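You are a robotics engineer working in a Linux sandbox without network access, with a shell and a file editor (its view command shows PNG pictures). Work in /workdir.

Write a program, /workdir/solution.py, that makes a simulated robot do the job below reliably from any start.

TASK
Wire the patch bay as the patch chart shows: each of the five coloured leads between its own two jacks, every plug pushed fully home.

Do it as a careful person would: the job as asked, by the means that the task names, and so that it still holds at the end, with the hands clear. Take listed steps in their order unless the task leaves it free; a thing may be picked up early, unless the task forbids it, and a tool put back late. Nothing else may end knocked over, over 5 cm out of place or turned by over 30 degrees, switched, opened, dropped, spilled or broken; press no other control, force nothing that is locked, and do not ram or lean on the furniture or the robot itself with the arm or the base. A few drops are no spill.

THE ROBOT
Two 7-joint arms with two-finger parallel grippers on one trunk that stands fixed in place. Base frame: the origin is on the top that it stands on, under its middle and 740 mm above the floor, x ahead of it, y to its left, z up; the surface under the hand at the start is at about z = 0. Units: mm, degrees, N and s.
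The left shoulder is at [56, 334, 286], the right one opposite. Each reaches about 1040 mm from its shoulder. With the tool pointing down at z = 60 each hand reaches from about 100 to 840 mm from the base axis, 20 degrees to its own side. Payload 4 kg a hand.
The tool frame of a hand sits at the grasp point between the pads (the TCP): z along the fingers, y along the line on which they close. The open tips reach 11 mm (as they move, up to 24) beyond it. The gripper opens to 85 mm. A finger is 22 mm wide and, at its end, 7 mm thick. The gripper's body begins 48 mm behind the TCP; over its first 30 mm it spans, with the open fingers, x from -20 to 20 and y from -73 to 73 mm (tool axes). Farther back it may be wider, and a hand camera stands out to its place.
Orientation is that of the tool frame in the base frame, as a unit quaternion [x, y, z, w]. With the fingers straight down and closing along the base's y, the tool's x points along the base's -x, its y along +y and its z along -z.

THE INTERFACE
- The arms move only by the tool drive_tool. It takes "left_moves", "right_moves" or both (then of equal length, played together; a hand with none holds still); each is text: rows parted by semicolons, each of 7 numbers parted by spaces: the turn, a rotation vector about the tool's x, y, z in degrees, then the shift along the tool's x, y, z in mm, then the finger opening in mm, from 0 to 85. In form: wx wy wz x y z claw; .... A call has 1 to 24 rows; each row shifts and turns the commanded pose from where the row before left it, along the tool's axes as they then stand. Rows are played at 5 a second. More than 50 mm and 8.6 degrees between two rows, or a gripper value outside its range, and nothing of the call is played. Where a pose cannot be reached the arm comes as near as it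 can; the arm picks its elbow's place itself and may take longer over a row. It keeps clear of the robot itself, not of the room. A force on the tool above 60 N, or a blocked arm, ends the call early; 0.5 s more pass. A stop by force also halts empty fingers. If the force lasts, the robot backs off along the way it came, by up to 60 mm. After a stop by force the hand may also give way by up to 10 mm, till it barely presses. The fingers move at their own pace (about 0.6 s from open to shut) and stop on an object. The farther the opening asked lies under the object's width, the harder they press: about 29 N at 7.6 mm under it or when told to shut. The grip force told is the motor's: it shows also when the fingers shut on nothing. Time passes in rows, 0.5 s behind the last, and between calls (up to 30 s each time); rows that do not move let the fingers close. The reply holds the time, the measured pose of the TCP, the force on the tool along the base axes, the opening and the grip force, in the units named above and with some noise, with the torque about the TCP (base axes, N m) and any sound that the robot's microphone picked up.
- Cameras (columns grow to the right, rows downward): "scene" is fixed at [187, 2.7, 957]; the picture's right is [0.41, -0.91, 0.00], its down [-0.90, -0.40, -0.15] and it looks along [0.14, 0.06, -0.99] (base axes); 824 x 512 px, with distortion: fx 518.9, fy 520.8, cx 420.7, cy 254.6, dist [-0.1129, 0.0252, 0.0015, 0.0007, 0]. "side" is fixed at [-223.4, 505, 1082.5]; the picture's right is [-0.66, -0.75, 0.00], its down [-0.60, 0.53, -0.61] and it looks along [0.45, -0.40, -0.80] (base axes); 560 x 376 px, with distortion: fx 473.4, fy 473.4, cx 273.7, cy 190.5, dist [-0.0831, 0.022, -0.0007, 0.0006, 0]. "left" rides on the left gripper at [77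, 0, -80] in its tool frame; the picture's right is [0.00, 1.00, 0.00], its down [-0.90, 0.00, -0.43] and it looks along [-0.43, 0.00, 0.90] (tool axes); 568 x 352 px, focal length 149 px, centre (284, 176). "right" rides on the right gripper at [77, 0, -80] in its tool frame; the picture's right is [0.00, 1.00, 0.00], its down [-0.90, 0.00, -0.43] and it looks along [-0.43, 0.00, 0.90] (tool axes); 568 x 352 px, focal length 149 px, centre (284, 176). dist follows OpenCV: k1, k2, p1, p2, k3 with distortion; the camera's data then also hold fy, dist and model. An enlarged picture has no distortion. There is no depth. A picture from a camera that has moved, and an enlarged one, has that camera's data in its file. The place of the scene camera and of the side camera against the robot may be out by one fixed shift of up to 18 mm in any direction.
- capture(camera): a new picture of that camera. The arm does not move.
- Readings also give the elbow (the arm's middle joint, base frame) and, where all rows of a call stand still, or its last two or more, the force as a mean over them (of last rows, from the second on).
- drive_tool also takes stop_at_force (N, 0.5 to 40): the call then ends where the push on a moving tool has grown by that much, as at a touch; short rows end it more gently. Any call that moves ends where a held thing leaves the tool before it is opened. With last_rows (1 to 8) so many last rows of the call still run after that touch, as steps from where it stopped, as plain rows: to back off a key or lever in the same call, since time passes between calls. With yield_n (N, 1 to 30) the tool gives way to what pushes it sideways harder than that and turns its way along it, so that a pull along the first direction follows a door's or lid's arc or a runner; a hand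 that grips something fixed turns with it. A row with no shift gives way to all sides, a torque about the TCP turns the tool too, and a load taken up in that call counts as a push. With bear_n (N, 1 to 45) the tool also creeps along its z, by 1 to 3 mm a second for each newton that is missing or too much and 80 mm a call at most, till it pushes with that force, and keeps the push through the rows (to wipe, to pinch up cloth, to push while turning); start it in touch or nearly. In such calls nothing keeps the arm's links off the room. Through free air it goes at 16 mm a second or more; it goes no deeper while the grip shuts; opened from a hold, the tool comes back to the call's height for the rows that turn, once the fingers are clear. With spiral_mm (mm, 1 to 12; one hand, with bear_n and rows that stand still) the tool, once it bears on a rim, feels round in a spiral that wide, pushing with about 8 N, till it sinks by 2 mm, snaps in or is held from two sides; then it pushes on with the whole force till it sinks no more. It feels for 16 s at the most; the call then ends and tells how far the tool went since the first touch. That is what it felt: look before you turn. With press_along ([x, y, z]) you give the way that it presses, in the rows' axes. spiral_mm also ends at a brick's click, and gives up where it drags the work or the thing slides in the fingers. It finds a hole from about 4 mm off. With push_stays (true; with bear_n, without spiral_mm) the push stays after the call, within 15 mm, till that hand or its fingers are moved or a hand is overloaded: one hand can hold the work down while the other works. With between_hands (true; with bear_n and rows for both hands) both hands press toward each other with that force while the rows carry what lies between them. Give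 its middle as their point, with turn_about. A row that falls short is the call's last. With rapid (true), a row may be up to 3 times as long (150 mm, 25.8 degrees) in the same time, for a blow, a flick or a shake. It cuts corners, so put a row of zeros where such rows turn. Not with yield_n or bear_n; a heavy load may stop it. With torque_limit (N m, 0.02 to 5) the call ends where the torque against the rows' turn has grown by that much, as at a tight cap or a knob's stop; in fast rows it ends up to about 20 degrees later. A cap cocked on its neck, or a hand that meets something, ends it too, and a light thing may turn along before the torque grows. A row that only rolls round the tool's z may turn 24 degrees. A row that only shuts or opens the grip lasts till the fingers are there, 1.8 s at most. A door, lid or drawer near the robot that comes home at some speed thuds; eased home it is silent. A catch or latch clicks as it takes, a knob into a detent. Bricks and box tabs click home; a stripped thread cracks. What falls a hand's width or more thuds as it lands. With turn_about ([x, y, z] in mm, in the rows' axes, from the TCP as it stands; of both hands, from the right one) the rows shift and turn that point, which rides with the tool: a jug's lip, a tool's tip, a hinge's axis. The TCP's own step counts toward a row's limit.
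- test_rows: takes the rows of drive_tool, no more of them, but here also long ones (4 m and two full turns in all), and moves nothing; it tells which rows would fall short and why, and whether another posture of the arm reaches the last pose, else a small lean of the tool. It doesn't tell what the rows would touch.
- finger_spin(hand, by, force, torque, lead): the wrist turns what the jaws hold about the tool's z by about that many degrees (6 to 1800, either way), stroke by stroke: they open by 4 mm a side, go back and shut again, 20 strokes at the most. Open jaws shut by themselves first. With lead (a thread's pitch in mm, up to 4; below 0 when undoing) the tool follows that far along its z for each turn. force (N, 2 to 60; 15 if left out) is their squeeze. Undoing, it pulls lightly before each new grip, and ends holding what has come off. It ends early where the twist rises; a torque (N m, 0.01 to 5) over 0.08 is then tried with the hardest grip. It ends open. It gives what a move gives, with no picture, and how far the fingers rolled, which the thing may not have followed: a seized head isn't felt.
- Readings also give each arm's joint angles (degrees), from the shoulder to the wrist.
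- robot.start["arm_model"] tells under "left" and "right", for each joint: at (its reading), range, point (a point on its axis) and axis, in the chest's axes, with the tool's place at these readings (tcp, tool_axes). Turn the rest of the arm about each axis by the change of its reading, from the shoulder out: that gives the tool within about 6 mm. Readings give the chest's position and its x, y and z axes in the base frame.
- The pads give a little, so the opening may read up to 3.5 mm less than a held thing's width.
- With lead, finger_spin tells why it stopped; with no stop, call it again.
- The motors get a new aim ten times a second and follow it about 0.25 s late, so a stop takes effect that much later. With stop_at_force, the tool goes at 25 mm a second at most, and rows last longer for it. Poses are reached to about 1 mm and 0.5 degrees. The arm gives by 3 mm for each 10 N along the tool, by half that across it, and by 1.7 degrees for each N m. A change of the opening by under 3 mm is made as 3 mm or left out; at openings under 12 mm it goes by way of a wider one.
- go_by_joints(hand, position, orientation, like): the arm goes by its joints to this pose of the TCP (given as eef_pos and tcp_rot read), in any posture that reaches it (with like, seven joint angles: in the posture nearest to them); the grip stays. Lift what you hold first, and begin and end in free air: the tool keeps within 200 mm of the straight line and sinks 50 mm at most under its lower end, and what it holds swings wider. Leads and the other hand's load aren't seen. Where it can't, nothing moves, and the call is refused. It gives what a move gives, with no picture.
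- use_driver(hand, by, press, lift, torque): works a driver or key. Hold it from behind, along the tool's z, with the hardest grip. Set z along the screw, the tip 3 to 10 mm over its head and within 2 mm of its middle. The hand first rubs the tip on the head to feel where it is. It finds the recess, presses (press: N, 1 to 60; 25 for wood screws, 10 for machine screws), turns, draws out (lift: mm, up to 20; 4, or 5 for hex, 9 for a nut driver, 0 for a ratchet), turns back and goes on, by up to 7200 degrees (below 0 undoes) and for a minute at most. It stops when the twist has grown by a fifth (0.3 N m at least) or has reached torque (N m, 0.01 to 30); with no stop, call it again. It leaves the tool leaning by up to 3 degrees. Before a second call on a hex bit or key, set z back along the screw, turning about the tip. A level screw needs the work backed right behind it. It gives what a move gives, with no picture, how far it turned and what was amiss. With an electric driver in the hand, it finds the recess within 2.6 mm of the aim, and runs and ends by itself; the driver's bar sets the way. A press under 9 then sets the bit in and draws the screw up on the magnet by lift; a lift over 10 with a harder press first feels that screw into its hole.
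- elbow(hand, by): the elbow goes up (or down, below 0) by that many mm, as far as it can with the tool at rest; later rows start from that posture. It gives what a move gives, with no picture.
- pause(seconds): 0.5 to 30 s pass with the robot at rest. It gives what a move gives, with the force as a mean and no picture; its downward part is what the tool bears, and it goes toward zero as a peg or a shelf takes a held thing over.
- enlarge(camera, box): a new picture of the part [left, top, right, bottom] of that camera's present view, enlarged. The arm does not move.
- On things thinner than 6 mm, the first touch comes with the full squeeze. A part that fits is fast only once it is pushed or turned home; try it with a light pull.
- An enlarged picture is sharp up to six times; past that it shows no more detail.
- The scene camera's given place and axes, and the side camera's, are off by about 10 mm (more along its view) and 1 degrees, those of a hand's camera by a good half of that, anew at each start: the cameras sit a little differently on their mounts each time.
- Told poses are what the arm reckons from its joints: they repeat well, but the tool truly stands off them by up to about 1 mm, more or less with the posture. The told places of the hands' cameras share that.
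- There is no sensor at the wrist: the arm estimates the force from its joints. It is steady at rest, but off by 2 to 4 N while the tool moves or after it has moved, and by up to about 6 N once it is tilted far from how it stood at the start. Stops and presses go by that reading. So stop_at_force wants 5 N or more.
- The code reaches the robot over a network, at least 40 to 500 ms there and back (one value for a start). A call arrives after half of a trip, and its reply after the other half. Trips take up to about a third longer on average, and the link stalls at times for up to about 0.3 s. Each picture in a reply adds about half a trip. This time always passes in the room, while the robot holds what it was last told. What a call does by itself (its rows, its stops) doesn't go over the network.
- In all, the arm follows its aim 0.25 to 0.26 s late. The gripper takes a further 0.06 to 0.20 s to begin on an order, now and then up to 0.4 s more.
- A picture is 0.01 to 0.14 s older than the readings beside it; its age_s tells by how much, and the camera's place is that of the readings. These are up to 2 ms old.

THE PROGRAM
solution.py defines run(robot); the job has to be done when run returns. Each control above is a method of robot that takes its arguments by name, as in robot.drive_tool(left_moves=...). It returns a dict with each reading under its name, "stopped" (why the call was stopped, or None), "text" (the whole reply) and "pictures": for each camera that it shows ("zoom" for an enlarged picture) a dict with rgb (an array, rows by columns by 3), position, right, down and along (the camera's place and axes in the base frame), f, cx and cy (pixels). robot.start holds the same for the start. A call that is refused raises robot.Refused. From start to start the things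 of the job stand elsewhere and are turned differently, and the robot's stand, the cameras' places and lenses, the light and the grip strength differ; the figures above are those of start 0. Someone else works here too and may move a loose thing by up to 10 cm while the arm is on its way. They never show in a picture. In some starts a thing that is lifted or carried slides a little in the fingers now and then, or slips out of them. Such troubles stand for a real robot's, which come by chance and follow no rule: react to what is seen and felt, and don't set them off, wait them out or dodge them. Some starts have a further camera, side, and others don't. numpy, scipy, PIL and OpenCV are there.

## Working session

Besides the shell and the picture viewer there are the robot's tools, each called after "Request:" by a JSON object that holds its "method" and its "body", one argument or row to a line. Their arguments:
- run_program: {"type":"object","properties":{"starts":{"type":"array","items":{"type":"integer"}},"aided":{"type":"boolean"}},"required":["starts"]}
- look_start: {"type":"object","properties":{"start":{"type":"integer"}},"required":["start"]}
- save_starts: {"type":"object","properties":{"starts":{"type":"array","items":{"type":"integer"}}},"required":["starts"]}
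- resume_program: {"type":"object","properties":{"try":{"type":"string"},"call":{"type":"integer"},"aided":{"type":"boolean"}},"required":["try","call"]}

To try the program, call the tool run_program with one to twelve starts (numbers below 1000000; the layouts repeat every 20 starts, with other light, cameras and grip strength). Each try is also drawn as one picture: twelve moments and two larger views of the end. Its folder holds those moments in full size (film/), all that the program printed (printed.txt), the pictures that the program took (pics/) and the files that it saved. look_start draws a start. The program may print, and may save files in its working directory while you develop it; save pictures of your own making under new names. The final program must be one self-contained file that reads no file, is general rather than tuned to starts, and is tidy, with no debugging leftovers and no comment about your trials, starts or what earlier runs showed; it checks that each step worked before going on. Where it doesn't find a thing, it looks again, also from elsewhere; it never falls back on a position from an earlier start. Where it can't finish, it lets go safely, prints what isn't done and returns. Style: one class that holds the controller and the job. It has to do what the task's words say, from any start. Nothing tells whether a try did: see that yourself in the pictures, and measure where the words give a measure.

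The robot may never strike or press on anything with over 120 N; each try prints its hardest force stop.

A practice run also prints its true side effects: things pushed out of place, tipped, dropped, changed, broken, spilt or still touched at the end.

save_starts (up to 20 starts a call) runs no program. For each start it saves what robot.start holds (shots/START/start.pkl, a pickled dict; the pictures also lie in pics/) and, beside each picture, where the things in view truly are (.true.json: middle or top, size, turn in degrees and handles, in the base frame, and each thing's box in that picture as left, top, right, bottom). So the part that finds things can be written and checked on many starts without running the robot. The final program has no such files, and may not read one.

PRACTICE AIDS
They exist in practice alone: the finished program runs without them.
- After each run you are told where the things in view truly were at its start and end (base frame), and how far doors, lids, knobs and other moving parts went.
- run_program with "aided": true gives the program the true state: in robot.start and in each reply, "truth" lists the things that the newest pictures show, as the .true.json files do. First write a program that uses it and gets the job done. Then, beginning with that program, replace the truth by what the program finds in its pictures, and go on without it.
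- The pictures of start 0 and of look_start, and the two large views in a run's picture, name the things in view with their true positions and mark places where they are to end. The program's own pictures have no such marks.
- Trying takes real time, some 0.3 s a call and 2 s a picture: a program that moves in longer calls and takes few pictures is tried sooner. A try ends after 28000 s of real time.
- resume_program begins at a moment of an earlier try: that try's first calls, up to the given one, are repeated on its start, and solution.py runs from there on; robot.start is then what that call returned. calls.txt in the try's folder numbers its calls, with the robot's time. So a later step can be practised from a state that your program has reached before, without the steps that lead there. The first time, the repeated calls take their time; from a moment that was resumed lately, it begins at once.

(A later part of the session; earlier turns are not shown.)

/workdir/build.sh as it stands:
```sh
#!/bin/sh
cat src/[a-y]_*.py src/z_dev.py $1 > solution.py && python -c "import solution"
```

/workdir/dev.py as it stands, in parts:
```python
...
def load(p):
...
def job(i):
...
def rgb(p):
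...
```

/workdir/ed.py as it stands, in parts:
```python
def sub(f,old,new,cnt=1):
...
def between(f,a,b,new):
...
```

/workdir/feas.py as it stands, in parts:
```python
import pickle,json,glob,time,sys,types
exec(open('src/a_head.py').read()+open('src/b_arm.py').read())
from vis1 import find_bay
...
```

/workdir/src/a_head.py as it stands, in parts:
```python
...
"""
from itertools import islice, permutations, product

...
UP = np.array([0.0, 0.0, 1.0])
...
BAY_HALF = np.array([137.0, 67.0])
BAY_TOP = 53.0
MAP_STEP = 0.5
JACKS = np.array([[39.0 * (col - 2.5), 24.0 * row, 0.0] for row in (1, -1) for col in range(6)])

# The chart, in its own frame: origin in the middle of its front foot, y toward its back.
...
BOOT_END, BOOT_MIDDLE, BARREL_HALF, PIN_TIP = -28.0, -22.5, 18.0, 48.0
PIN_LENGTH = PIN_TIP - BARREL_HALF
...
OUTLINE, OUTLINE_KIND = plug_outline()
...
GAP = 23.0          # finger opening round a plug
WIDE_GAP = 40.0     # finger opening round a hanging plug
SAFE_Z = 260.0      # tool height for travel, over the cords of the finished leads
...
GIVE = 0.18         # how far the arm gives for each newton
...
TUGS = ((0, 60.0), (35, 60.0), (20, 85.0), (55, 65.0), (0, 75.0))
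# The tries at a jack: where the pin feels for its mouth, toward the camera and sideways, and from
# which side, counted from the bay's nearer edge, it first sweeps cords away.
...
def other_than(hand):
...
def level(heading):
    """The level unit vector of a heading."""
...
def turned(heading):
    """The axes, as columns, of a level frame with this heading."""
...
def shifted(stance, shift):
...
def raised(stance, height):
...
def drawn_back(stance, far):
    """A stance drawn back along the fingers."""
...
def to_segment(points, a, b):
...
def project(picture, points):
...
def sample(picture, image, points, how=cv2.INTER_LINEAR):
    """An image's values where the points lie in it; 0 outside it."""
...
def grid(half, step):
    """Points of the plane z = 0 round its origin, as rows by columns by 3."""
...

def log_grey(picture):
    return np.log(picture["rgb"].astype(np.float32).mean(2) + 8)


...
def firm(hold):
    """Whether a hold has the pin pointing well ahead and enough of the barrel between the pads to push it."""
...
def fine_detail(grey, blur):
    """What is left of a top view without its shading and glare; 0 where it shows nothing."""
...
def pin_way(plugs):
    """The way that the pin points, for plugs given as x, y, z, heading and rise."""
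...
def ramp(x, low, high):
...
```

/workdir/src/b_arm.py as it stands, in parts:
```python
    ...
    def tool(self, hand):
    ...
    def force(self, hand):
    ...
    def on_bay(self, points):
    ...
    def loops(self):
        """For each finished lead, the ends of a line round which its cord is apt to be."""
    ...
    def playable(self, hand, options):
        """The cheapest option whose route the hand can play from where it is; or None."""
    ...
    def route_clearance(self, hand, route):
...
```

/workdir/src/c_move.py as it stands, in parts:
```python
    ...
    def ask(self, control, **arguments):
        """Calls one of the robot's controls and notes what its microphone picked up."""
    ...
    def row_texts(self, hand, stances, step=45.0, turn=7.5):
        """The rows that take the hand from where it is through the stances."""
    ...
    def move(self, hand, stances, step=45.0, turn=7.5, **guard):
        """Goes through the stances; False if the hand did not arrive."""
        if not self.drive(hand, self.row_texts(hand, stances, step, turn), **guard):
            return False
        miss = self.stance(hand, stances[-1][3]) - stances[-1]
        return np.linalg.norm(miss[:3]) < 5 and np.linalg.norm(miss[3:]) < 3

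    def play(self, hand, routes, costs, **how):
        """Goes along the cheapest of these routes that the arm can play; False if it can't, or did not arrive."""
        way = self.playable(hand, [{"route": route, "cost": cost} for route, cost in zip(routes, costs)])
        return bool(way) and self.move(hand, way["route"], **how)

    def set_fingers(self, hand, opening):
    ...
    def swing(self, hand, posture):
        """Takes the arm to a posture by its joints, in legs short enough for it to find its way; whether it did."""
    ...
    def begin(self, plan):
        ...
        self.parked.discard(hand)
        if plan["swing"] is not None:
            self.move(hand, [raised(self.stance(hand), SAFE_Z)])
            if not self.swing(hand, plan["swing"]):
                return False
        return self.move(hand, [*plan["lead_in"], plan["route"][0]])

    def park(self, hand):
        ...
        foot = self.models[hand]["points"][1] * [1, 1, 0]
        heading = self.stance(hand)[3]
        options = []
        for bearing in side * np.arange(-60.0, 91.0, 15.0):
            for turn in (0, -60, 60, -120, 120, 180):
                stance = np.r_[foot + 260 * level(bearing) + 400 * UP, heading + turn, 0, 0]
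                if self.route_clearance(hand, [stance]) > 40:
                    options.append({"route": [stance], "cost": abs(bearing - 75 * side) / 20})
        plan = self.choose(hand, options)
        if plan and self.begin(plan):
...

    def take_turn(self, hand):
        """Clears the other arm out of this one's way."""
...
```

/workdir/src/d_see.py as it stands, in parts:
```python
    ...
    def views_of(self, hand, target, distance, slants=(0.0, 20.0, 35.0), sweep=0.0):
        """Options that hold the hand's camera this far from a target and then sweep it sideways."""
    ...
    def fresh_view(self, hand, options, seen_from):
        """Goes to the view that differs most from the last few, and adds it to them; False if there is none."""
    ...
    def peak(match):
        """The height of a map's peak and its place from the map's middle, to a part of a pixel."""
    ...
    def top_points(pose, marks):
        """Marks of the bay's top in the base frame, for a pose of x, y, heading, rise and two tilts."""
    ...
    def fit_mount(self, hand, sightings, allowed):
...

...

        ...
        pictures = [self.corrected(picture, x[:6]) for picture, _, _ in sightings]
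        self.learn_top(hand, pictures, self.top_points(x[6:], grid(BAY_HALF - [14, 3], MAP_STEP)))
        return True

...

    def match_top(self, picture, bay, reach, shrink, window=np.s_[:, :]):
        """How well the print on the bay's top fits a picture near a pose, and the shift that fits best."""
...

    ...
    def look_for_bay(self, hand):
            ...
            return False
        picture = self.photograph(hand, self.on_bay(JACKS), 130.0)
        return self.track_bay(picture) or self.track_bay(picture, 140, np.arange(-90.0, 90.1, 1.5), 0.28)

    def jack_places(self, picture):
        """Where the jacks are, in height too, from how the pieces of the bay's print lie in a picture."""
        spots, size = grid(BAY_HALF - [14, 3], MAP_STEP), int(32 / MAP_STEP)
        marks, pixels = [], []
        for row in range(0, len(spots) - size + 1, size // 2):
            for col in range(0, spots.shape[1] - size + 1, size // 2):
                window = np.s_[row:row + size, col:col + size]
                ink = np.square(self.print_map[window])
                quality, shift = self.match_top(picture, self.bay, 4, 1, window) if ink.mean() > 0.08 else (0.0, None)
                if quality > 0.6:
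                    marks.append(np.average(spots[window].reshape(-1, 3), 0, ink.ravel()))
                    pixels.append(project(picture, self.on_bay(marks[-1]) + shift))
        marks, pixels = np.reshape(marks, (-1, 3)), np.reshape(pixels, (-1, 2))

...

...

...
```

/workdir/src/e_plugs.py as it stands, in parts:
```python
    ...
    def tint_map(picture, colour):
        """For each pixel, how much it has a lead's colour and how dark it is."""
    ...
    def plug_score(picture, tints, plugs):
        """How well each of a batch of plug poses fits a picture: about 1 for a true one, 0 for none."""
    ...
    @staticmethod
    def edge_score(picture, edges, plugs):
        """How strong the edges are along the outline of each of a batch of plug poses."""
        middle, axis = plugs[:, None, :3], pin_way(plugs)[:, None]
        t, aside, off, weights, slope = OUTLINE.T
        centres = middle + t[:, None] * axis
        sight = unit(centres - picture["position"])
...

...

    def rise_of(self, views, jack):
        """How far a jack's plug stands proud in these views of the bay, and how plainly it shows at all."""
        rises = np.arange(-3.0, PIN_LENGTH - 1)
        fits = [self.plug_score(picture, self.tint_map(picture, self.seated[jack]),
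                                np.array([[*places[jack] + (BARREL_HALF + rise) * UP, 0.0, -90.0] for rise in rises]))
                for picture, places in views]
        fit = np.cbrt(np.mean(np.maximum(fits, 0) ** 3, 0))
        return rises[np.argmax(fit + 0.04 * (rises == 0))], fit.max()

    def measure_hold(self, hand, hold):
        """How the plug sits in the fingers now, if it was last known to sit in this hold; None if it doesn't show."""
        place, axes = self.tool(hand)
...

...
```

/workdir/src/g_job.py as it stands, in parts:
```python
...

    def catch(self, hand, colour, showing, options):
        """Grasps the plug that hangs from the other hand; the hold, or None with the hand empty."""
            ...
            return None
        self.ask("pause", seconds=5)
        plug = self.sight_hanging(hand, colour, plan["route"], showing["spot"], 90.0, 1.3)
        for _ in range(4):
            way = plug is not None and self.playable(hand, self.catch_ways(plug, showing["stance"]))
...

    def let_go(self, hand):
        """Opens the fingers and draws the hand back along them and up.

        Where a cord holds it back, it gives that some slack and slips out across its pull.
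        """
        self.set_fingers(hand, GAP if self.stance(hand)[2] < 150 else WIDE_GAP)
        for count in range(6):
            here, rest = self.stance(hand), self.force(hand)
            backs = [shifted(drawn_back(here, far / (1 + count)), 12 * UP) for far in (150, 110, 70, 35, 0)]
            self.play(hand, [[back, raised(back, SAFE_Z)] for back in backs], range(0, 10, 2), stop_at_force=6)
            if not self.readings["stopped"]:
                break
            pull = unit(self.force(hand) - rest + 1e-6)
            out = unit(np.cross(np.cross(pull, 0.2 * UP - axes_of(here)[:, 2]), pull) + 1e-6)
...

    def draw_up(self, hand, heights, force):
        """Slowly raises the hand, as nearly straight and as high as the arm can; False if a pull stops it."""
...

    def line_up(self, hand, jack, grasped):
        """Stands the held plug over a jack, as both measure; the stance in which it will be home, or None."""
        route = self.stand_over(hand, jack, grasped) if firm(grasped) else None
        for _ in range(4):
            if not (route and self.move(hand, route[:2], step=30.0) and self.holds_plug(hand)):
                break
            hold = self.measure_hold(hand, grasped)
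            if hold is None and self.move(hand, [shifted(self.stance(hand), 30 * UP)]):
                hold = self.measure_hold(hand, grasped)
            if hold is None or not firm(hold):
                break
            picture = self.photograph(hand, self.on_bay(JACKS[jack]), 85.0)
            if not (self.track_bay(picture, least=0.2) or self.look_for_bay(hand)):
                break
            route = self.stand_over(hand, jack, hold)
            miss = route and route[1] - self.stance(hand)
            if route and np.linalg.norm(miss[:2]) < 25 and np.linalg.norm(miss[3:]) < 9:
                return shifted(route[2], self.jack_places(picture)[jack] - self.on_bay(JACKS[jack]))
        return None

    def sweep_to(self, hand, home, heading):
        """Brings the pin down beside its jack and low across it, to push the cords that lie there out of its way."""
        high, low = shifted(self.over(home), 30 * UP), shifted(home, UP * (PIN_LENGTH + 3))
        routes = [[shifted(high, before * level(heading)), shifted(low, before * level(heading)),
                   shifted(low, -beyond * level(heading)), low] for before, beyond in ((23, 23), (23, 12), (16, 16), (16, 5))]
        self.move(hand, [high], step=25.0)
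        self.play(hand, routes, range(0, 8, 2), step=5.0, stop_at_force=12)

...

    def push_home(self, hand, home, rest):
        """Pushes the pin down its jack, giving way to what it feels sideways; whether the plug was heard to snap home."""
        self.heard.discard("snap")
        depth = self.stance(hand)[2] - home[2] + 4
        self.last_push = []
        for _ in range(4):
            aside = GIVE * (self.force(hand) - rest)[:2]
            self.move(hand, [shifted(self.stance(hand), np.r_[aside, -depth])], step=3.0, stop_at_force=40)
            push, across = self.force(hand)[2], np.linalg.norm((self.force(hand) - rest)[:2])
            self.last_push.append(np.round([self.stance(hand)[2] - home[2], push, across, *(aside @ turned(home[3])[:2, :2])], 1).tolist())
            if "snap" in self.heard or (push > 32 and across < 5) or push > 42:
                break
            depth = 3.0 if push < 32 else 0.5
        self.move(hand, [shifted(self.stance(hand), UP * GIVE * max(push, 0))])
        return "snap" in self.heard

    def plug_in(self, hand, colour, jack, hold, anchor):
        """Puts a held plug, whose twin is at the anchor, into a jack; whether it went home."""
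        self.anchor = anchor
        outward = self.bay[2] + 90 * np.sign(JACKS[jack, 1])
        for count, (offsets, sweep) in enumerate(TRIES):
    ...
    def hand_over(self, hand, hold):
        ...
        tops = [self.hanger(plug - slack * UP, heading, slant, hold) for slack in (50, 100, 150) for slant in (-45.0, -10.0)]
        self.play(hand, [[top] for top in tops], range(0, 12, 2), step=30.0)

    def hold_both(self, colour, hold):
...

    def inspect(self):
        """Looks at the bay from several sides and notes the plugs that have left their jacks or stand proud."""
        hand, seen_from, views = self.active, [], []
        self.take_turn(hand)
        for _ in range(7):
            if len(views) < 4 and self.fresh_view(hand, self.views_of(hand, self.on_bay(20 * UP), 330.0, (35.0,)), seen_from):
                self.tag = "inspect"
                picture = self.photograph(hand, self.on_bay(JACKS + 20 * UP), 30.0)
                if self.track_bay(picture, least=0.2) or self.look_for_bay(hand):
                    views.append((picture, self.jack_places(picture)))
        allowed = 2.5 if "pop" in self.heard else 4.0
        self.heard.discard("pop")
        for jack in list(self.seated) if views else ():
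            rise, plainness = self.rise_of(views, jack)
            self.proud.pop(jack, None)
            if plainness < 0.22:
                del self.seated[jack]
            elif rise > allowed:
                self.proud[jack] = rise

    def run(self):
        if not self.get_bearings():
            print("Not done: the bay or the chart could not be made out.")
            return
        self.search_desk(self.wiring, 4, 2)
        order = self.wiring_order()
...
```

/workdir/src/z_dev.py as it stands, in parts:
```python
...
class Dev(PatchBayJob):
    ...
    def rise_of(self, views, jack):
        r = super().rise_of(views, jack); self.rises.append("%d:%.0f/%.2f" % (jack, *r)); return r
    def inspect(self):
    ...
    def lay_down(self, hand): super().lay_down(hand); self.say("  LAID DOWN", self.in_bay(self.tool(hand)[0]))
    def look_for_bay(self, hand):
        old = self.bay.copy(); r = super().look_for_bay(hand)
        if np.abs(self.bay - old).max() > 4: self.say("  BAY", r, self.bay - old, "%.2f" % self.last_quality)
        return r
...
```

```bash
cd /workdir && export OMP_NUM_THREADS=1 OPENBLAS_NUM_THREADS=1; cat > t_trk2.py <<'EOF'
from t_trk import *
def prep(x):
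    name,kind,b,pm,B=x; J=job(int(name.split('start')[1])); rgb(b)
    true=np.r_[B['centre'][:2],b['bay'][2]+((B['yaw']-b['bay'][2]+45)%90-45)]
    if B['centre'][2]>31: return None
    if np.linalg.norm(true[:2]-b['bay'][:2])<5 and abs(true[2]-b['bay'][2])<1.2: true=b['bay']
    out={'name':name,'call':b['call'],'kind':kind}
    for shrink in (2,3):
        step=MAP_STEP*shrink; known=pm[::shrink,::shrink]; corner=grid(BAY_HALF-[14,3],MAP_STEP)[0,0]; border=int(90/step)
        rows,cols=np.mgrid[-border:known.shape[0]+border,-border:known.shape[1]+border]*step
        pts=J.top_points(np.r_[true,0,0,0],corner+np.stack([cols,rows,0*rows],-1))
        grey=cv2.GaussianBlur(log_grey(b),(0,0),shrink/3)
        out[shrink]=fine_detail(sample(b,grey,pts),4/step).astype(np.float16)
    b['rgb']=None
    return out
if __name__=='__main__':
    A=[x for d in sorted(glob.glob('runs/041*')+glob.glob('runs/036*')) for x in items(os.path.basename(d))]
    with Pool(2) as P: R=[r for r in P.map(prep,A) if r]
    pickle.dump((R,{x[0]:x[3] for x in A}),open('trk2.pkl','wb'))
EOF
time python t_trk2.py; cat > t_trk3.py <<'EOF'
from dev import *
R,PM=pickle.load(open('trk2.pkl','rb'))
spots=grid(BAY_HALF-[14,3],MAP_STEP); ring=np.linalg.norm(spots[:,:,None]-JACKS,axis=-1).min(-1)
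cv2.imwrite('v/a.png',(128+120*np.vstack([PM['041_start59'],PM['041_start60']])).astype(np.uint8))
for shrink,w in product((3,2),(1.0,0.4,0.0)):
    step=MAP_STEP*shrink; T=[];
    for r in R:
        pm=(PM[r['name']]*(w+(1-w)*ramp(ring,9,12))).astype(np.float32)
        known=cv2.GaussianBlur(pm,(0,0),shrink/2)[::shrink,::shrink]; seen=r[shrink].astype(np.float32)
        energy=cv2.matchTemplate(seen*seen,np.ones_like(known),cv2.TM_CCORR); own=np.sum(known*known)
        m=cv2.matchTemplate(seen,known,cv2.TM_CCORR)/np.sqrt(own*np.maximum(energy,own))
        b=len(m)//2; k=int(7/step); near=m[b-k:b+k+1,b-k:b+k+1].max(); k=int(14/step); m[b-k:b+k+1,b-k:b+k+1]=0
        T.append((near,m.max()))
    T=np.array(T); ratio=T[:,0]/T[:,1]
    print(shrink,w,'true',np.percentile(T[:,0],[0,1,5,50]),'false',np.percentile(T[:,1],[50,95,100]),'ratio',np.percentile(ratio,[0,1,5,25,50]))
EOF
python t_trk3.py
```

```text
3 1.0 true [0.14 0.18 0.25 0.47] false [0.39 0.58 0.67] ratio [0.89 0.96 1.08 1.17 1.25]
3 0.4 true [0.17 0.21 0.27 0.46] false [0.36 0.54 0.61] ratio [0.91 1.05 1.12 1.22 1.31]
3 0.0 true [0.16 0.2  0.24 0.42] false [0.31 0.45 0.52] ratio [0.94 1.06 1.17 1.28 1.37]
2 1.0 true [0.14 0.2  0.26 0.47] false [0.38 0.58 0.63] ratio [0.9  0.99 1.07 1.2  1.27]
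2 0.4 true [0.16 0.21 0.27 0.47] false [0.35 0.52 0.57] ratio [0.92 1.07 1.13 1.26 1.35]
2 0.0 true [0.15 0.2  0.26 0.42] false [0.31 0.43 0.49] ratio [0.95 1.11 1.18 1.32 1.42]
real	0m9.357s
user	0m15.837s
sys	0m1.409s
```

View /workdir/v/a.png

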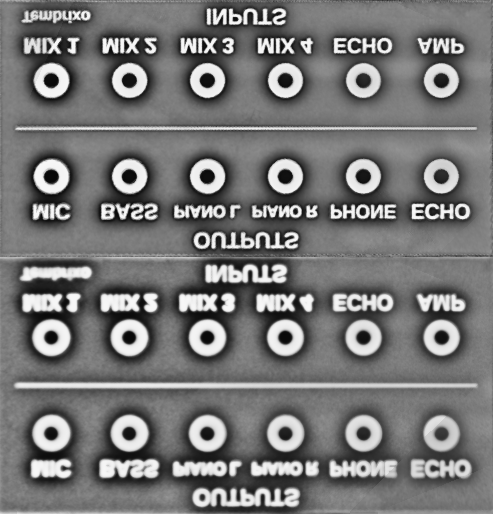

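```bash
cd /workdir && export OMP_NUM_THREADS=1 OPENBLAS_NUM_THREADS=1; cat > t_trk3.py <<'EOF'
from dev import *
R,PM=pickle.load(open('trk2.pkl','rb'))
def damp(pm,beta):
    cell=np.arange(pm.shape[1])%78
    per=np.stack([pm[:,cell==k].mean(1) for k in range(78)],1)[:,cell]
    return (pm-beta*per).astype(np.float32)
for shrink,beta in product((3,2),(0,0.4,0.6,0.8,1.0)):
    step=MAP_STEP*shrink; T=[]; D={k:damp(v,beta) for k,v in PM.items()}
    for r in R:
        known=cv2.GaussianBlur(D[r['name']],(0,0),shrink/2)[::shrink,::shrink]; seen=r[shrink].astype(np.float32)
        energy=cv2.matchTemplate(seen*seen,np.ones_like(known),cv2.TM_CCORR); own=np.sum(known*known)
        m=cv2.matchTemplate(seen,known,cv2.TM_CCORR)/np.sqrt(own*np.maximum(energy,own))
        b=len(m)//2; k=int(7/step); near=m[b-k:b+k+1,b-k:b+k+1].max(); k=int(14/step); m[b-k:b+k+1,b-k:b+k+1]=0
        T.append((near,m.max()))
    T=np.array(T); ratio=T[:,0]/T[:,1]
    print(shrink,beta,'true',np.percentile(T[:,0],[0,1,5,50]),'false',np.percentile(T[:,1],[50,95,100]),'ratio',np.percentile(ratio,[0,1,5,25,50]))
EOF
python t_trk3.py
```

```text
3 0 true [0.14 0.18 0.25 0.47] false [0.39 0.58 0.67] ratio [0.89 0.96 1.08 1.17 1.25]
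3 0.4 true [0.15 0.2  0.25 0.46] false [0.35 0.53 0.6 ] ratio [0.88 1.04 1.11 1.25 1.37]
3 0.6 true [0.16 0.19 0.25 0.43] false [0.3  0.46 0.52] ratio [0.87 1.   1.14 1.34 1.49]
3 0.8 true [0.12 0.15 0.21 0.34] false [0.2  0.31 0.36] ratio [0.84 0.91 1.18 1.57 1.79]
3 1.0 true [0.05 0.05 0.09 0.19] false [0.08 0.1  0.13] ratio [0.57 0.69 1.27 2.01 2.5 ]
2 0 true [0.14 0.2  0.26 0.47] false [0.38 0.58 0.63] ratio [0.9  0.99 1.07 1.2  1.27]
2 0.4 true [0.14 0.21 0.27 0.46] false [0.33 0.52 0.56] ratio [0.89 1.04 1.14 1.29 1.4 ]
2 0.6 true [0.14 0.19 0.26 0.42] false [0.28 0.43 0.48] ratio [0.88 1.06 1.18 1.39 1.55]
2 0.8 true [0.12 0.15 0.21 0.34] false [0.19 0.29 0.33] ratio [0.86 1.11 1.26 1.65 1.9 ]
2 1.0 true [0.04 0.07 0.1  0.2 ] false [0.07 0.1  0.13] ratio [0.59 0.88 1.39 2.21 2.84]
```

```bash
cd /workdir && export OMP_NUM_THREADS=1 OPENBLAS_NUM_THREADS=1; cat ed.py; cat > e1.py <<'EOF'
from ed import *
between('d_see.py','    def match_top(self','    def look_for_bay(self','''    def match_top(self, picture, known, corner, bay, reach, shrink):
        """How well a known piece of the bay's top, from this corner on, fits a picture near a pose; and the best shift."""
        step = MAP_STEP * shrink
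        known = cv2.GaussianBlur(known, (0, 0), shrink / 2)[::shrink, ::shrink]
        border = int(reach / step)
        rows, cols = np.mgrid[-border:known.shape[0] + border, -border:known.shape[1] + border] * step
        points = self.top_points(np.r_[bay, 0, 0, 0], corner + np.stack([cols, rows, 0 * rows], -1))
        grey = cv2.GaussianBlur(log_grey(picture), (0, 0), shrink / 3)
        seen = fine_detail(sample(picture, grey, points), 4 / step)
        energy = cv2.matchTemplate(seen * seen, np.ones_like(known), cv2.TM_CCORR)
        own = np.sum(known * known)
        quality, offset = self.peak(cv2.matchTemplate(seen, known, cv2.TM_CCORR) / np.sqrt(own * np.maximum(energy, own)))
        return quality, (turned(bay[2]) @ np.r_[offset * step, 0])

    def best_match(self, picture, reach, most_turn, turn_step):
        """The pose round the bay's last in which its print fits a picture best, and how well.

        What repeats from jack to jack counts less, so that a shift by one jack fits plainly worse.
        """
        phases = np.arange(self.print_map.shape[1]) % round(JACK_PITCH / MAP_STEP)
        repeats = np.column_stack([self.print_map[:, phases == phase].mean(1) for phase in np.unique(phases)])
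        known = self.print_map - 0.6 * repeats[:, phases]
        poses = self.bay + np.outer(np.arange(-most_turn, most_turn + 0.1, turn_step), UP)
        qualities, shifts = zip(*(self.match_top(picture, known, TOP_SPOTS[0, 0], pose, reach, 3) for pose in poses))
        best = 1 + int(np.argmax(qualities[1:-1]))
        before, high, after = qualities[best - 1:best + 2]
        turn = turn_step * np.clip((after - before) / max(4 * high - 2 * before - 2 * after, 1e-6), -1, 1)
        return poses[best] + shifts[best] + turn * UP, high

    def track_bay(self, picture, least=0.13):
        """Brings the bay's pose up to date from a picture; False if it doesn't show.

        A faint fit will do where it was last seen; elsewhere the fit has to be plain and better.
        """
        near, quality = self.best_match(picture, 9, 5, 1.0)
        far, better = self.best_match(picture, 140, 9 if quality > 0.36 else 90, 1.5)
        self.last_quality = (quality, better)
        if better > max(1.15 * quality, 0.25, least):
            self.bay = far
        elif quality > least:
            self.bay = near
        else:
            return False
        return True

''')
sub('d_see.py','''        picture = self.photograph(hand, self.on_bay(JACKS), 130.0)
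        return self.track_bay(picture) or self.track_bay(picture, 140, np.arange(-90.0, 90.1, 1.5), 0.28)
''','''        return self.track_bay(self.photograph(hand, self.on_bay(JACKS), 130.0), least=0.18)
''')
sub('d_see.py','''        spots, size = grid(BAY_HALF - [14, 3], MAP_STEP), int(32 / MAP_STEP)
        marks, pixels = [], []
        for row in range(0, len(spots) - size + 1, size // 2):
            for col in range(0, spots.shape[1] - size + 1, size // 2):
                window = np.s_[row:row + size, col:col + size]
                ink = np.square(self.print_map[window])
                quality, shift = self.match_top(picture, self.bay, 4, 1, window) if ink.mean() > 0.08 else (0.0, None)
                if quality > 0.6:
                    marks.append(np.average(spots[window].reshape(-1, 3), 0, ink.ravel()))
                    pixels.append(project(picture, self.on_bay(marks[-1]) + shift))
''','''        marks, pixels, size = [], [], int(32 / MAP_STEP)
        for row, col in product(*(range(0, count - size + 1, size // 2) for count in self.print_map.shape)):
            piece, spots = (each[row:row + size, col:col + size] for each in (self.print_map, TOP_SPOTS))
            if np.square(piece).mean() > 0.08:
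                quality, shift = self.match_top(picture, piece, spots[0, 0], self.bay, 4, 1)
                if quality > 0.6:
                    marks.append(np.average(spots.reshape(-1, 3), 0, np.square(piece).ravel()))
                    pixels.append(project(picture, self.on_bay(marks[-1]) + shift))
''')
sub('d_see.py','self.top_points(x[6:], grid(BAY_HALF - [14, 3], MAP_STEP))','self.top_points(x[6:], TOP_SPOTS)')
sub('a_head.py','''MAP_STEP = 0.5
JACKS = np.array([[39.0 * (col - 2.5), 24.0 * row, 0.0] for row in (1, -1) for col in range(6)])
''','''JACK_PITCH = 39.0
JACKS = np.array([[JACK_PITCH * (col - 2.5), 24.0 * row, 0.0] for row in (1, -1) for col in range(6)])
MAP_STEP = 0.5      # between the spots of the map that is kept of its top
''')
sub('a_head.py','''def log_grey(picture):''','''TOP_SPOTS = grid(BAY_HALF - [14, 3], MAP_STEP)


def log_grey(picture):''')
sub('g_job.py','self.track_bay(picture, least=0.2)','self.track_bay(picture)',0)
sub('z_dev.py','"%.2f" % self.last_quality)','np.round(self.last_quality, 2).tolist())')
EOF
PYTHONPATH=. python e1.py && cat > t_trk4.py <<'EOF'
from t_trk import *
def work(x):
    name,kind,b,pm,B=x; J=job(int(name.split('start')[1])); J.print_map=pm; rgb(b)
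    true=np.r_[B['centre'][:2],b['bay'][2]+((B['yaw']-b['bay'][2]+45)%90-45)]
    if np.linalg.norm(true[:2]-b['bay'][:2])<5 and abs(true[2]-b['bay'][2])<1.2: true=b['bay']
    out=[]; rng=np.random.default_rng(b['call']); t0=time.time()
    for off in (np.zeros(3),39*level(true[2])*rng.choice([-1,1]),rng.normal(size=3)*[30,30,6]):
        J.bay=true+off; ok=J.track_bay(b); e=J.bay-true; out.append((ok,np.linalg.norm(e[:2]),e[2],*J.last_quality))
    b['rgb']=None
    return name,kind,b['call'],np.array(out),time.time()-t0
if __name__=='__main__':
    import pickle
    old=pickle.load(open('trk.pkl','rb')); hard={(r['name'],r['call']) for r in old if r['q']<0.3}
    A=[x for d in sorted(glob.glob('runs/041*')+glob.glob('runs/036*')) for x in items(os.path.basename(d))]
    A=[x for k,x in enumerate(A) if (x[0],x[2]['call']) in hard or k%12==0]; print(len(A))
    with Pool(2) as P: R=P.map(work,A)
    print('time',np.mean([r[4] for r in R])/3)
    for r in R:
        bad=[k for k,o in enumerate(r[3]) if not o[0] or o[1]>4 or abs(o[2])>1.3]
        if bad: print(r[:3],[(k,r[3][k].round(2).tolist()) for k in bad])
EOF
time python t_trk4.py
```

```text
def sub(f,old,new,cnt=1):
    f='/workdir/src/'+f; s=open(f).read(); assert old in s,(f,old); open(f,'w').write(s.replace(old,new) if cnt==0 else s.replace(old,new,cnt))
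def between(f,a,b,new):
    f='/workdir/src/'+f; s=open(f).read(); i=s.index(a); j=s.index(b,i) if b else len(s); open(f,'w').write(s[:i]+new+s[j:])
68
time 2.636007833714579
('036_start41', 'line', 89) [(0, [1.0, 2.17, -1.32, 0.31, 0.31])]
('036_start43', 'line', 361) [(1, [1.0, 37.6, 0.96, 0.17, 0.22]), (2, [0.0, 21.44, 10.95, 0.03, 0.22])]
('036_start43', 'line', 375) [(1, [0.0, 39.0, 0.0, 0.07, 0.21]), (2, [0.0, 25.3, -11.93, 0.04, 0.22])]
('036_start43', 'line', 378) [(1, [1.0, 116.93, 0.3, 0.21, 0.29])]
('036_start47', 'line', 385) [(0, [1.0, 5.65, -0.3, 0.23, 0.23]), (1, [1.0, 40.2, -0.14, 0.22, 0.23]), (2, [0.0, 22.5, 7.58, 0.06, 0.24])]
('036_start47', 'insp', 411) [(1, [0.0, 39.0, 0.0, 0.06, 0.2]), (2, [0.0, 49.74, 0.07, 0.05, 0.2])]
('036_start47', 'insp', 414) [(1, [0.0, 39.0, 0.0, 0.13, 0.24]), (2, [0.0, 41.07, -0.31, 0.09, 0.24])]
('036_start52', 'line', 301) [(1, [0.0, 39.0, 0.0, 0.09, 0.19]), (2, [0.0, 73.37, -6.17, 0.0, 0.19])]
('036_start52', 'insp', 311) [(1, [0.0, 39.0, 0.0, 0.12, 0.25])]
('036_start52', 'insp', 315) [(1, [0.0, 39.0, 0.0, 0.13, 0.19]), (2, [0.0, 29.0, 5.26, 0.06, 0.2])]
('036_start55', 'line', 221) [(0, [1.0, 4.36, -0.06, 0.55, 0.55]), (1, [1.0, 4.36, -0.01, 0.32, 0.55]), (2, [1.0, 4.41, 0.0, 0.19, 0.53])]
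('036_start56', 'line', 387) [(0, [1.0, 5.92, 0.07, 0.26, 0.26]), (1, [1.0, 5.91, 0.06, 0.15, 0.26]), (2, [1.0, 5.77, 0.0, 0.05, 0.28])]
('036_start56', 'line', 412) [(2, [0.0, 7.95, -11.14, 0.05, 0.22])]
('041_start59', 'line', 156) [(0, [1.0, 5.45, -0.4, 0.48, 0.48]), (1, [1.0, 5.45, -0.38, 0.38, 0.48]), (2, [1.0, 5.45, -0.34, 0.08, 0.48])]
('041_start59', 'line', 352) [(1, [0.0, 39.0, 0.0, 0.09, 0.16]), (2, [0.0, 26.19, -2.83, 0.08, 0.17])]
('041_start59', 'line', 388) [(0, [1.0, 6.94, 0.67, 0.19, 0.18]), (1, [0.0, 39.0, 0.0, 0.11, 0.18]), (2, [0.0, 31.59, -3.02, 0.05, 0.18])]
('041_start59', 'line', 424) [(1, [0.0, 39.0, 0.0, 0.06, 0.23]), (2, [1.0, 2.09, 1.53, 0.18, 0.23])]
('041_start59', 'line', 489) [(0, [1.0, 7.11, 0.49, 0.17, 0.17]), (1, [0.0, 39.0, 0.0, 0.09, 0.17]), (2, [0.0, 34.7, 10.35, 0.06, 0.16])]
('041_start59', 'line', 646) [(0, [1.0, 6.39, 0.43, 0.2, 0.2]), (1, [0.0, 39.0, 0.0, 0.1, 0.2]), (2, [0.0, 36.12, 0.79, 0.05, 0.21])]
('041_start59', 'line', 656) [(1, [0.0, 39.0, 0.0, 0.1, 0.22]), (2, [0.0, 30.12, -5.17, 0.05, 0.17])]
('041_start60', 'line', 315) [(1, [0.0, 39.0, 0.0, 0.11, 0.19]), (2, [0.0, 29.0, 5.26, 0.08, 0.18])]
('041_start60', 'insp', 528) [(1, [0.0, 39.0, 0.0, 0.11, 0.24]), (2, [0.0, 32.24, -4.17, 0.1, 0.25])]
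('041_start63', 'line', 209) [(0, [1.0, 4.57, -0.08, 0.46, 0.46]), (1, [1.0, 4.57, -0.04, 0.24, 0.46]), (2, [1.0, 4.2, 0.07, 0.05, 0.42])]
('041_start66', 'insp', 410) [(0, [0.0, 0.0, 0.0, 0.05, 0.14]), (1, [0.0, 39.0, 0.0, 0.06, 0.14]), (2, [0.0, 25.89, -9.25, 0.06, 0.17])]
('041_start70', 'insp', 432) [(1, [0.0, 39.0, 0.0, 0.12, 0.24]), (2, [0.0, 56.22, -0.39, 0.05, 0.24])]
('041_start70', 'insp', 434) [(2, [0.0, 72.79, -10.49, 0.0, 0.24])]
('041_start70', 'insp', 436) [(1, [0.0, 39.0, 0.0, 0.13, 0.25]), (2, [0.0, 30.99, 9.72, 0.05, 0.21])]
('041_start70', 'insp', 453) [(2, [0.0, 45.84, -6.98, 0.05, 0.23])]
('041_start70', 'insp', 512) [(1, [0.0, 39.0, 0.0, 0.07, 0.22]), (2, [0.0, 26.32, 13.16, 0.05, 0.22])]
('041_start70', 'insp', 536) [(1, [0.0, 39.0, 0.0, 0.09, 0.22]), (2, [0.0, 38.14, -10.91, 0.05, 0.22])]
('041_start70', 'insp', 549) [(1, [0.0, 39.0, 0.0, 0.08, 0.21]), (2, [0.0, 36.73, -1.41, 0.04, 0.22])]
('041_start70', 'insp', 568) [(2, [0.0, 66.19, -0.01, 0.06, 0.25])]
('041_start70', 'insp', 606) [(1, [0.0, 39.0, 0.0, 0.08, 0.25]), (2, [0.0, 49.8, 5.83, 0.02, 0.24])]
('041_start77', 'line', 421) [(0, [1.0, 5.86, -0.78, 0.42, 0.37]), (1, [1.0, 5.82, -0.72, 0.25, 0.37]), (2, [1.0, 5.85, -0.7, 0.06, 0.39])]
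real	4m41.241s
user	7m26.495s
sys	1m28.101s
```

```bash
cd /workdir && cat > e2.py <<'EOF'
from ed import *
sub('d_see.py','if better > max(1.15 * quality, 0.25, least):','if better > max(quality + 0.07, 0.25, least):')
# ---- inspection by edges
sub('e_plugs.py','''    def edge_score(picture, edges, plugs):
        """How strong the edges are along the outline of each of a batch of plug poses."""
        middle, axis = plugs[:, None, :3], pin_way(plugs)[:, None]
        t, aside, off, weights, slope = OUTLINE.T
''','''    def edge_score(picture, edges, plugs, up_to=PIN_TIP):
        """How strong the edges are along the outline of each of a batch of plug poses, up to a point of its axis."""
        middle, axis = plugs[:, None, :3], pin_way(plugs)[:, None]
        t, aside, off, weights, slope = OUTLINE.T
        weights = weights * (t <= up_to)
''')
between('e_plugs.py','    def rise_of(self','    def measure_hold(self','''    def rise_of(self, views, jack):
        """How far a jack's plug stands proud in these views of the bay; how well it fits there, and how well at home."""
        rises, fits = np.arange(-1.0, PIN_LENGTH - 1, 0.5), []
        for picture, places in views:
            plugs = np.array([[*places[jack] + (BARREL_HALF + rise) * UP, 0.0, -90.0] for rise in rises])
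            tinted = self.plug_score(picture, self.tint_map(picture, self.seated[jack]), plugs)
            fits.append(self.edge_score(picture, self.edge_map(picture, 1.0), plugs, BARREL_HALF) + np.maximum(tinted, 0) / 2)
        fit = np.mean(fits, 0)
        return rises[np.argmax(fit)], fit.max(), fit[rises <= 1].max()

''')
between('g_job.py','    def inspect(self','    def run(self','''    def inspect(self):
        """Looks at the bay from several sides and notes the plugs that have left their jacks or stand proud.

        Unless a plug was heard to leave its jack, it takes plain signs to doubt one.
        """
        hand, seen_from, views = self.active, [], []
        self.take_turn(hand)
        for _ in range(8):
            if len(views) < 4 and self.fresh_view(hand, self.views_of(hand, self.on_bay(20 * UP), 330.0, (35.0,)), seen_from):
                self.tag = "inspect"
                picture = self.photograph(hand, self.on_bay(JACKS + 20 * UP), 30.0)
                if self.track_bay(picture) or self.look_for_bay(hand):
                    views.append((picture, self.jack_places(picture)))
        findings = {jack: self.rise_of(views, jack) for jack in self.seated if views}
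        doubts = {jack: max((fit - at_home) / 0.3, (1.2 - at_home) / 0.35) for jack, (_, fit, at_home) in findings.items()}
        limit = np.clip(max(doubts.values(), default=0.0), 0.25, 1.0) if "pop" in self.heard else 1.0
        self.heard.discard("pop")
        for jack, (rise, fit, _) in findings.items():
            self.proud.pop(jack, None)
            if doubts[jack] >= limit and fit < 1.15:
                del self.seated[jack]
            elif doubts[jack] >= limit:
                self.proud[jack] = rise

''')
sub('z_dev.py','"%d:%.0f/%.2f" % (jack, *r)','"%d:%.0f/%.2f/%.2f" % (jack, *r)')

# ---- wriggling
sub('a_head.py','''# The tries at a jack''','''# The ways to slip out from under a cord: back, sideways and up, and changes of heading, lean and steepness.
SLIPS = ((70, 0, -30, 0, 0, 0), (40, 0, -30, 0, 0, 45), (30, 50, -20, 40, 0, 20), (30, -50, -20, -40, 0, 20),
         (0, 0, 20, 0, 0, -25), (20, 40, 0, 0, 40, 0), (20, -40, 0, 0, -40, 0), (-40, 0, -30, 0, 0, 30))
# The tries at a jack''')
sub('c_move.py','''        """Goes through the stances; False if the hand did not arrive."""
        if not self.drive(hand, self.row_texts(hand, stances, step, turn), **guard):
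            return False
        miss = self.stance(hand, stances[-1][3]) - stances[-1]
        return np.linalg.norm(miss[:3]) < 5 and np.linalg.norm(miss[3:]) < 3
''','''        """Goes through the stances; False if the hand did not arrive."""
        self.readings = dict(self.readings, stopped=None)
        if not self.drive(hand, self.row_texts(hand, stances, step, turn), **guard):
            return False
        miss = self.stance(hand, stances[-1][3]) - stances[-1]
        return np.linalg.norm(miss[:3]) < 8 and np.linalg.norm(miss[3:]) < 4
''')
sub('c_move.py','''        way = self.playable(hand, [{"route": route, "cost": cost} for route, cost in zip(routes, costs)])
        return bool(way) and self.move(hand, way["route"], **how)
''','''        self.readings = dict(self.readings, stopped=None)
        way = self.playable(hand, [{"route": route, "cost": cost} for route, cost in zip(routes, costs)])
        return bool(way) and self.move(hand, way["route"], **how)

    def among_cords(self, hand):
        place = self.tool(hand)[0]
        return place[2] < SAFE_Z - 5 and any(to_segment(place, *loop) < 200 for loop in self.loops())

    def wriggle(self, hand, routes_from, force=6, tries=16):
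        """Feels its way along the first that it can of the routes from a stance; whether it got to the end.

        Where a cord holds the hand back, it gives that some slack, slips out from under it and tries anew.
        """
        start = self.stance(hand)
        for slip in islice(cycle(SLIPS), tries):
            routes = routes_from(self.stance(hand, start[3]))
            arrived = self.play(hand, routes, range(0, 2 * len(routes), 2), stop_at_force=force)
            if not self.readings["stopped"]:
                return arrived
            here = self.stance(hand, start[3])
            slack = shifted(here, (start - here)[:3] * 30 / max(np.linalg.norm((start - here)[:3]), 30))
            self.play(hand, [[slack]], [0], step=15.0)
            side = -1 if here[5] > 0 else 1
            slip = np.r_[turned(here[3]) @ (np.array(slip[:3]) * [side, 1, 1]), np.array(slip[3:]) * [1, 1, side]]
            self.play(hand, [[slack + share * slip] for share in (1.0, 0.6, 0.3)], range(3), stop_at_force=7)
        return False
''')
sub('c_move.py','''        if plan["swing"] is not None:
            self.move(hand, [raised(self.stance(hand), SAFE_Z)])
            if not self.swing(hand, plan["swing"]):
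                return False
        return self.move(hand, [*plan["lead_in"], plan["route"][0]])
''','''        if self.among_cords(hand):
            self.wriggle(hand, lambda here: [[raised(here, SAFE_Z)]])
        if plan["swing"] is not None:
            self.move(hand, [raised(self.stance(hand), SAFE_Z)])
            if not self.swing(hand, plan["swing"]):
                return False
        return self.move(hand, [*plan["lead_in"][-2:], plan["route"][0]])
''')
sub('c_move.py','''            for turn in (0, -60, 60, -120, 120, 180):
                stance = np.r_[foot + 260 * level(bearing) + 400 * UP, heading + turn, 0, 0]
                if self.route_clearance(hand, [stance]) > 40:
                    options.append({"route": [stance], "cost": abs(bearing - 75 * side) / 20})
''','''            for turn, height in product((0, -60, 60, -120, 120, 180), heights):
                stance = np.r_[foot + 260 * level(bearing) + height * UP, heading + turn, 0, 0]
                if self.route_clearance(hand, [stance]) > 40:
                    options.append({"route": [stance], "cost": abs(bearing - 75 * side) / 20 + (heights[0] - height) / 40})
''')
sub('c_move.py','''        heading = self.stance(hand)[3]
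        options = []
''','''        heading, heights = self.stance(hand)[3], (500.0, 400.0) if self.holds_plug(hand) else (400.0,)
        options = []
''')
sub('a_head.py','from itertools import islice,','from itertools import cycle, islice,')
between('g_job.py','    def let_go(self','    def draw_up(self','''    def let_go(self, hand):
        """Opens the fingers and draws the hand back along them and up."""
        def ways_out(here):
            gone = np.linalg.norm(here[:3] - start[:3])
            backs = [shifted(drawn_back(here, max(far - gone, far / 3)), 12 * UP) for far in (150, 110, 70, 35, 0)]
            return [[back, raised(back, SAFE_Z)] for back in backs]

        start = self.stance(hand)
        self.set_fingers(hand, GAP if start[2] < 150 else WIDE_GAP)
        if not self.wriggle(hand, ways_out):
            self.move(hand, [raised(self.stance(hand), SAFE_Z)], stop_at_force=8)

''')
sub('g_job.py','''        self.play(hand, [[top] for top in tops], range(0, 12, 2), step=30.0)
''','''        self.wriggle(hand, lambda here: [[top] for top in tops], 8, 8)
''')
# ---- line up
between('g_job.py','    def line_up(self','    def sweep_to(self','''    def line_up(self, hand, jack, grasped):
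        """Stands the held plug over a jack, as both measure; the stance in which it will be home, or None."""
        route = self.stand_over(hand, jack, grasped) if firm(grasped) else None
        for _ in range(5):
            if not route:
                break
            if self.among_cords(hand):
                self.wriggle(hand, lambda here: [route[:2], route[1:2]], 8, 4)
            else:
                self.move(hand, route[:2], step=30.0)
            if np.linalg.norm(self.tool(hand)[0] - route[1][:3]) > 20 or not self.holds_plug(hand):
                break
            hold = self.measure_hold(hand, grasped)
            if hold is None and self.move(hand, [shifted(self.stance(hand), 30 * UP)]):
                hold = self.measure_hold(hand, grasped)
            if hold is None or not firm(hold):
                break
            picture = self.photograph(hand, self.on_bay(JACKS[jack]), 85.0)
            if not (self.track_bay(picture, 0.3) or self.look_for_bay(hand) or self.track_bay(picture)):
                break
            route = self.stand_over(hand, jack, hold)
            miss = route and route[1] - self.stance(hand, route[1][3])
            if route and np.linalg.norm(miss[:2]) < 25 and np.linalg.norm(miss[3:]) < 9:
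                return shifted(route[2], self.jack_places(picture)[jack] - self.on_bay(JACKS[jack]))
        return None

''')
between('g_job.py','    def push_home(self','    def plug_in(self','''    def push_home(self, hand, home, rest):
        """Pushes the pin down its jack, giving way to what it feels sideways; whether the plug was heard to snap home."""
        self.heard.discard("snap")
        aim = self.tool(hand)[0]
        depth = aim[2] - home[2] + 4
        self.last_push = []
        for _ in range(9):
            step = np.r_[GIVE * (self.force(hand) - rest)[:2], -depth]
            self.move(hand, [shifted(self.stance(hand), step)], step=3.0, stop_at_force=40)
            aim, push = aim + step, (self.force(hand) - rest)[2]
            self.last_push.append(np.round([self.stance(hand)[2] - home[2], push, np.linalg.norm((self.force(hand) - rest)[:2])], 1).tolist())
            if self.readings["stopped"] or push > (14 if "snap" in self.heard else 32):
                break
            depth = 2.0 if "snap" in self.heard else 3.0
        ease = UP * GIVE * push if self.readings["stopped"] else 0.8 * (self.tool(hand)[0] - aim)
        self.move(hand, [shifted(self.stance(hand), ease)])
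        self.last_push.append(np.round([*ease, *(self.force(hand) - rest)], 1).tolist())
        return "snap" in self.heard

''')
# ---- catching at the planned spot
sub('g_job.py','''    def catch(self, hand, colour, showing, options):''','''    def await_hanging(self, hand, colour, route, spot):
        """Looks for the plug that hangs from the other hand, which shifts it if it is far off its spot; its pose, or None."""
        holder = other_than(hand)
        for count in range(3):
            self.ask("pause", seconds=5)
            plug = self.sight_hanging(hand, colour, route, spot, 90.0, 1.3)
            if plug is None or count == 2 or (np.linalg.norm((spot - plug[:3])[:2]) < 45 and plug[2] > spot[2] - 15):
                break
            self.active, here = holder, self.stance(holder)
            there = shifted(here, spot - plug[:3])
            moved = self.play(holder, [[raised(here, there[2] + rise), raised(there, there[2] + rise), there]
                                       for rise in (60, 25, 0)], range(3), step=12.0)
            self.active = hand
            if not moved:
                break
        return plug

    def catch(self, hand, colour, showing, options):''')
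sub('g_job.py','''        self.ask("pause", seconds=5)
        plug = self.sight_hanging(hand, colour, plan["route"], showing["spot"], 90.0, 1.3)
''','''        plug = self.await_hanging(hand, colour, plan["route"], showing["spot"])
''')
EOF
PYTHONPATH=. python e2.py && grep -n "def lift" -A 6 src/g_job.py
```

```text
154:    def lift(self, hand, plug):
155-        """Draws up a lead whose held plug lay in this pose; whether it hangs free."""
156-        return ((self.draw_up(hand, (330.0, 280.0), 6) or self.work_free(hand, plug))
157-                and self.draw_up(hand, (480.0, 420.0, 360.0), 10) and self.holds_plug(hand))
158-
159-    def put_back(self, hand, grasp):
160-        """Lowers a lead that won't come up to where it was grasped, and lets go of it."""
```

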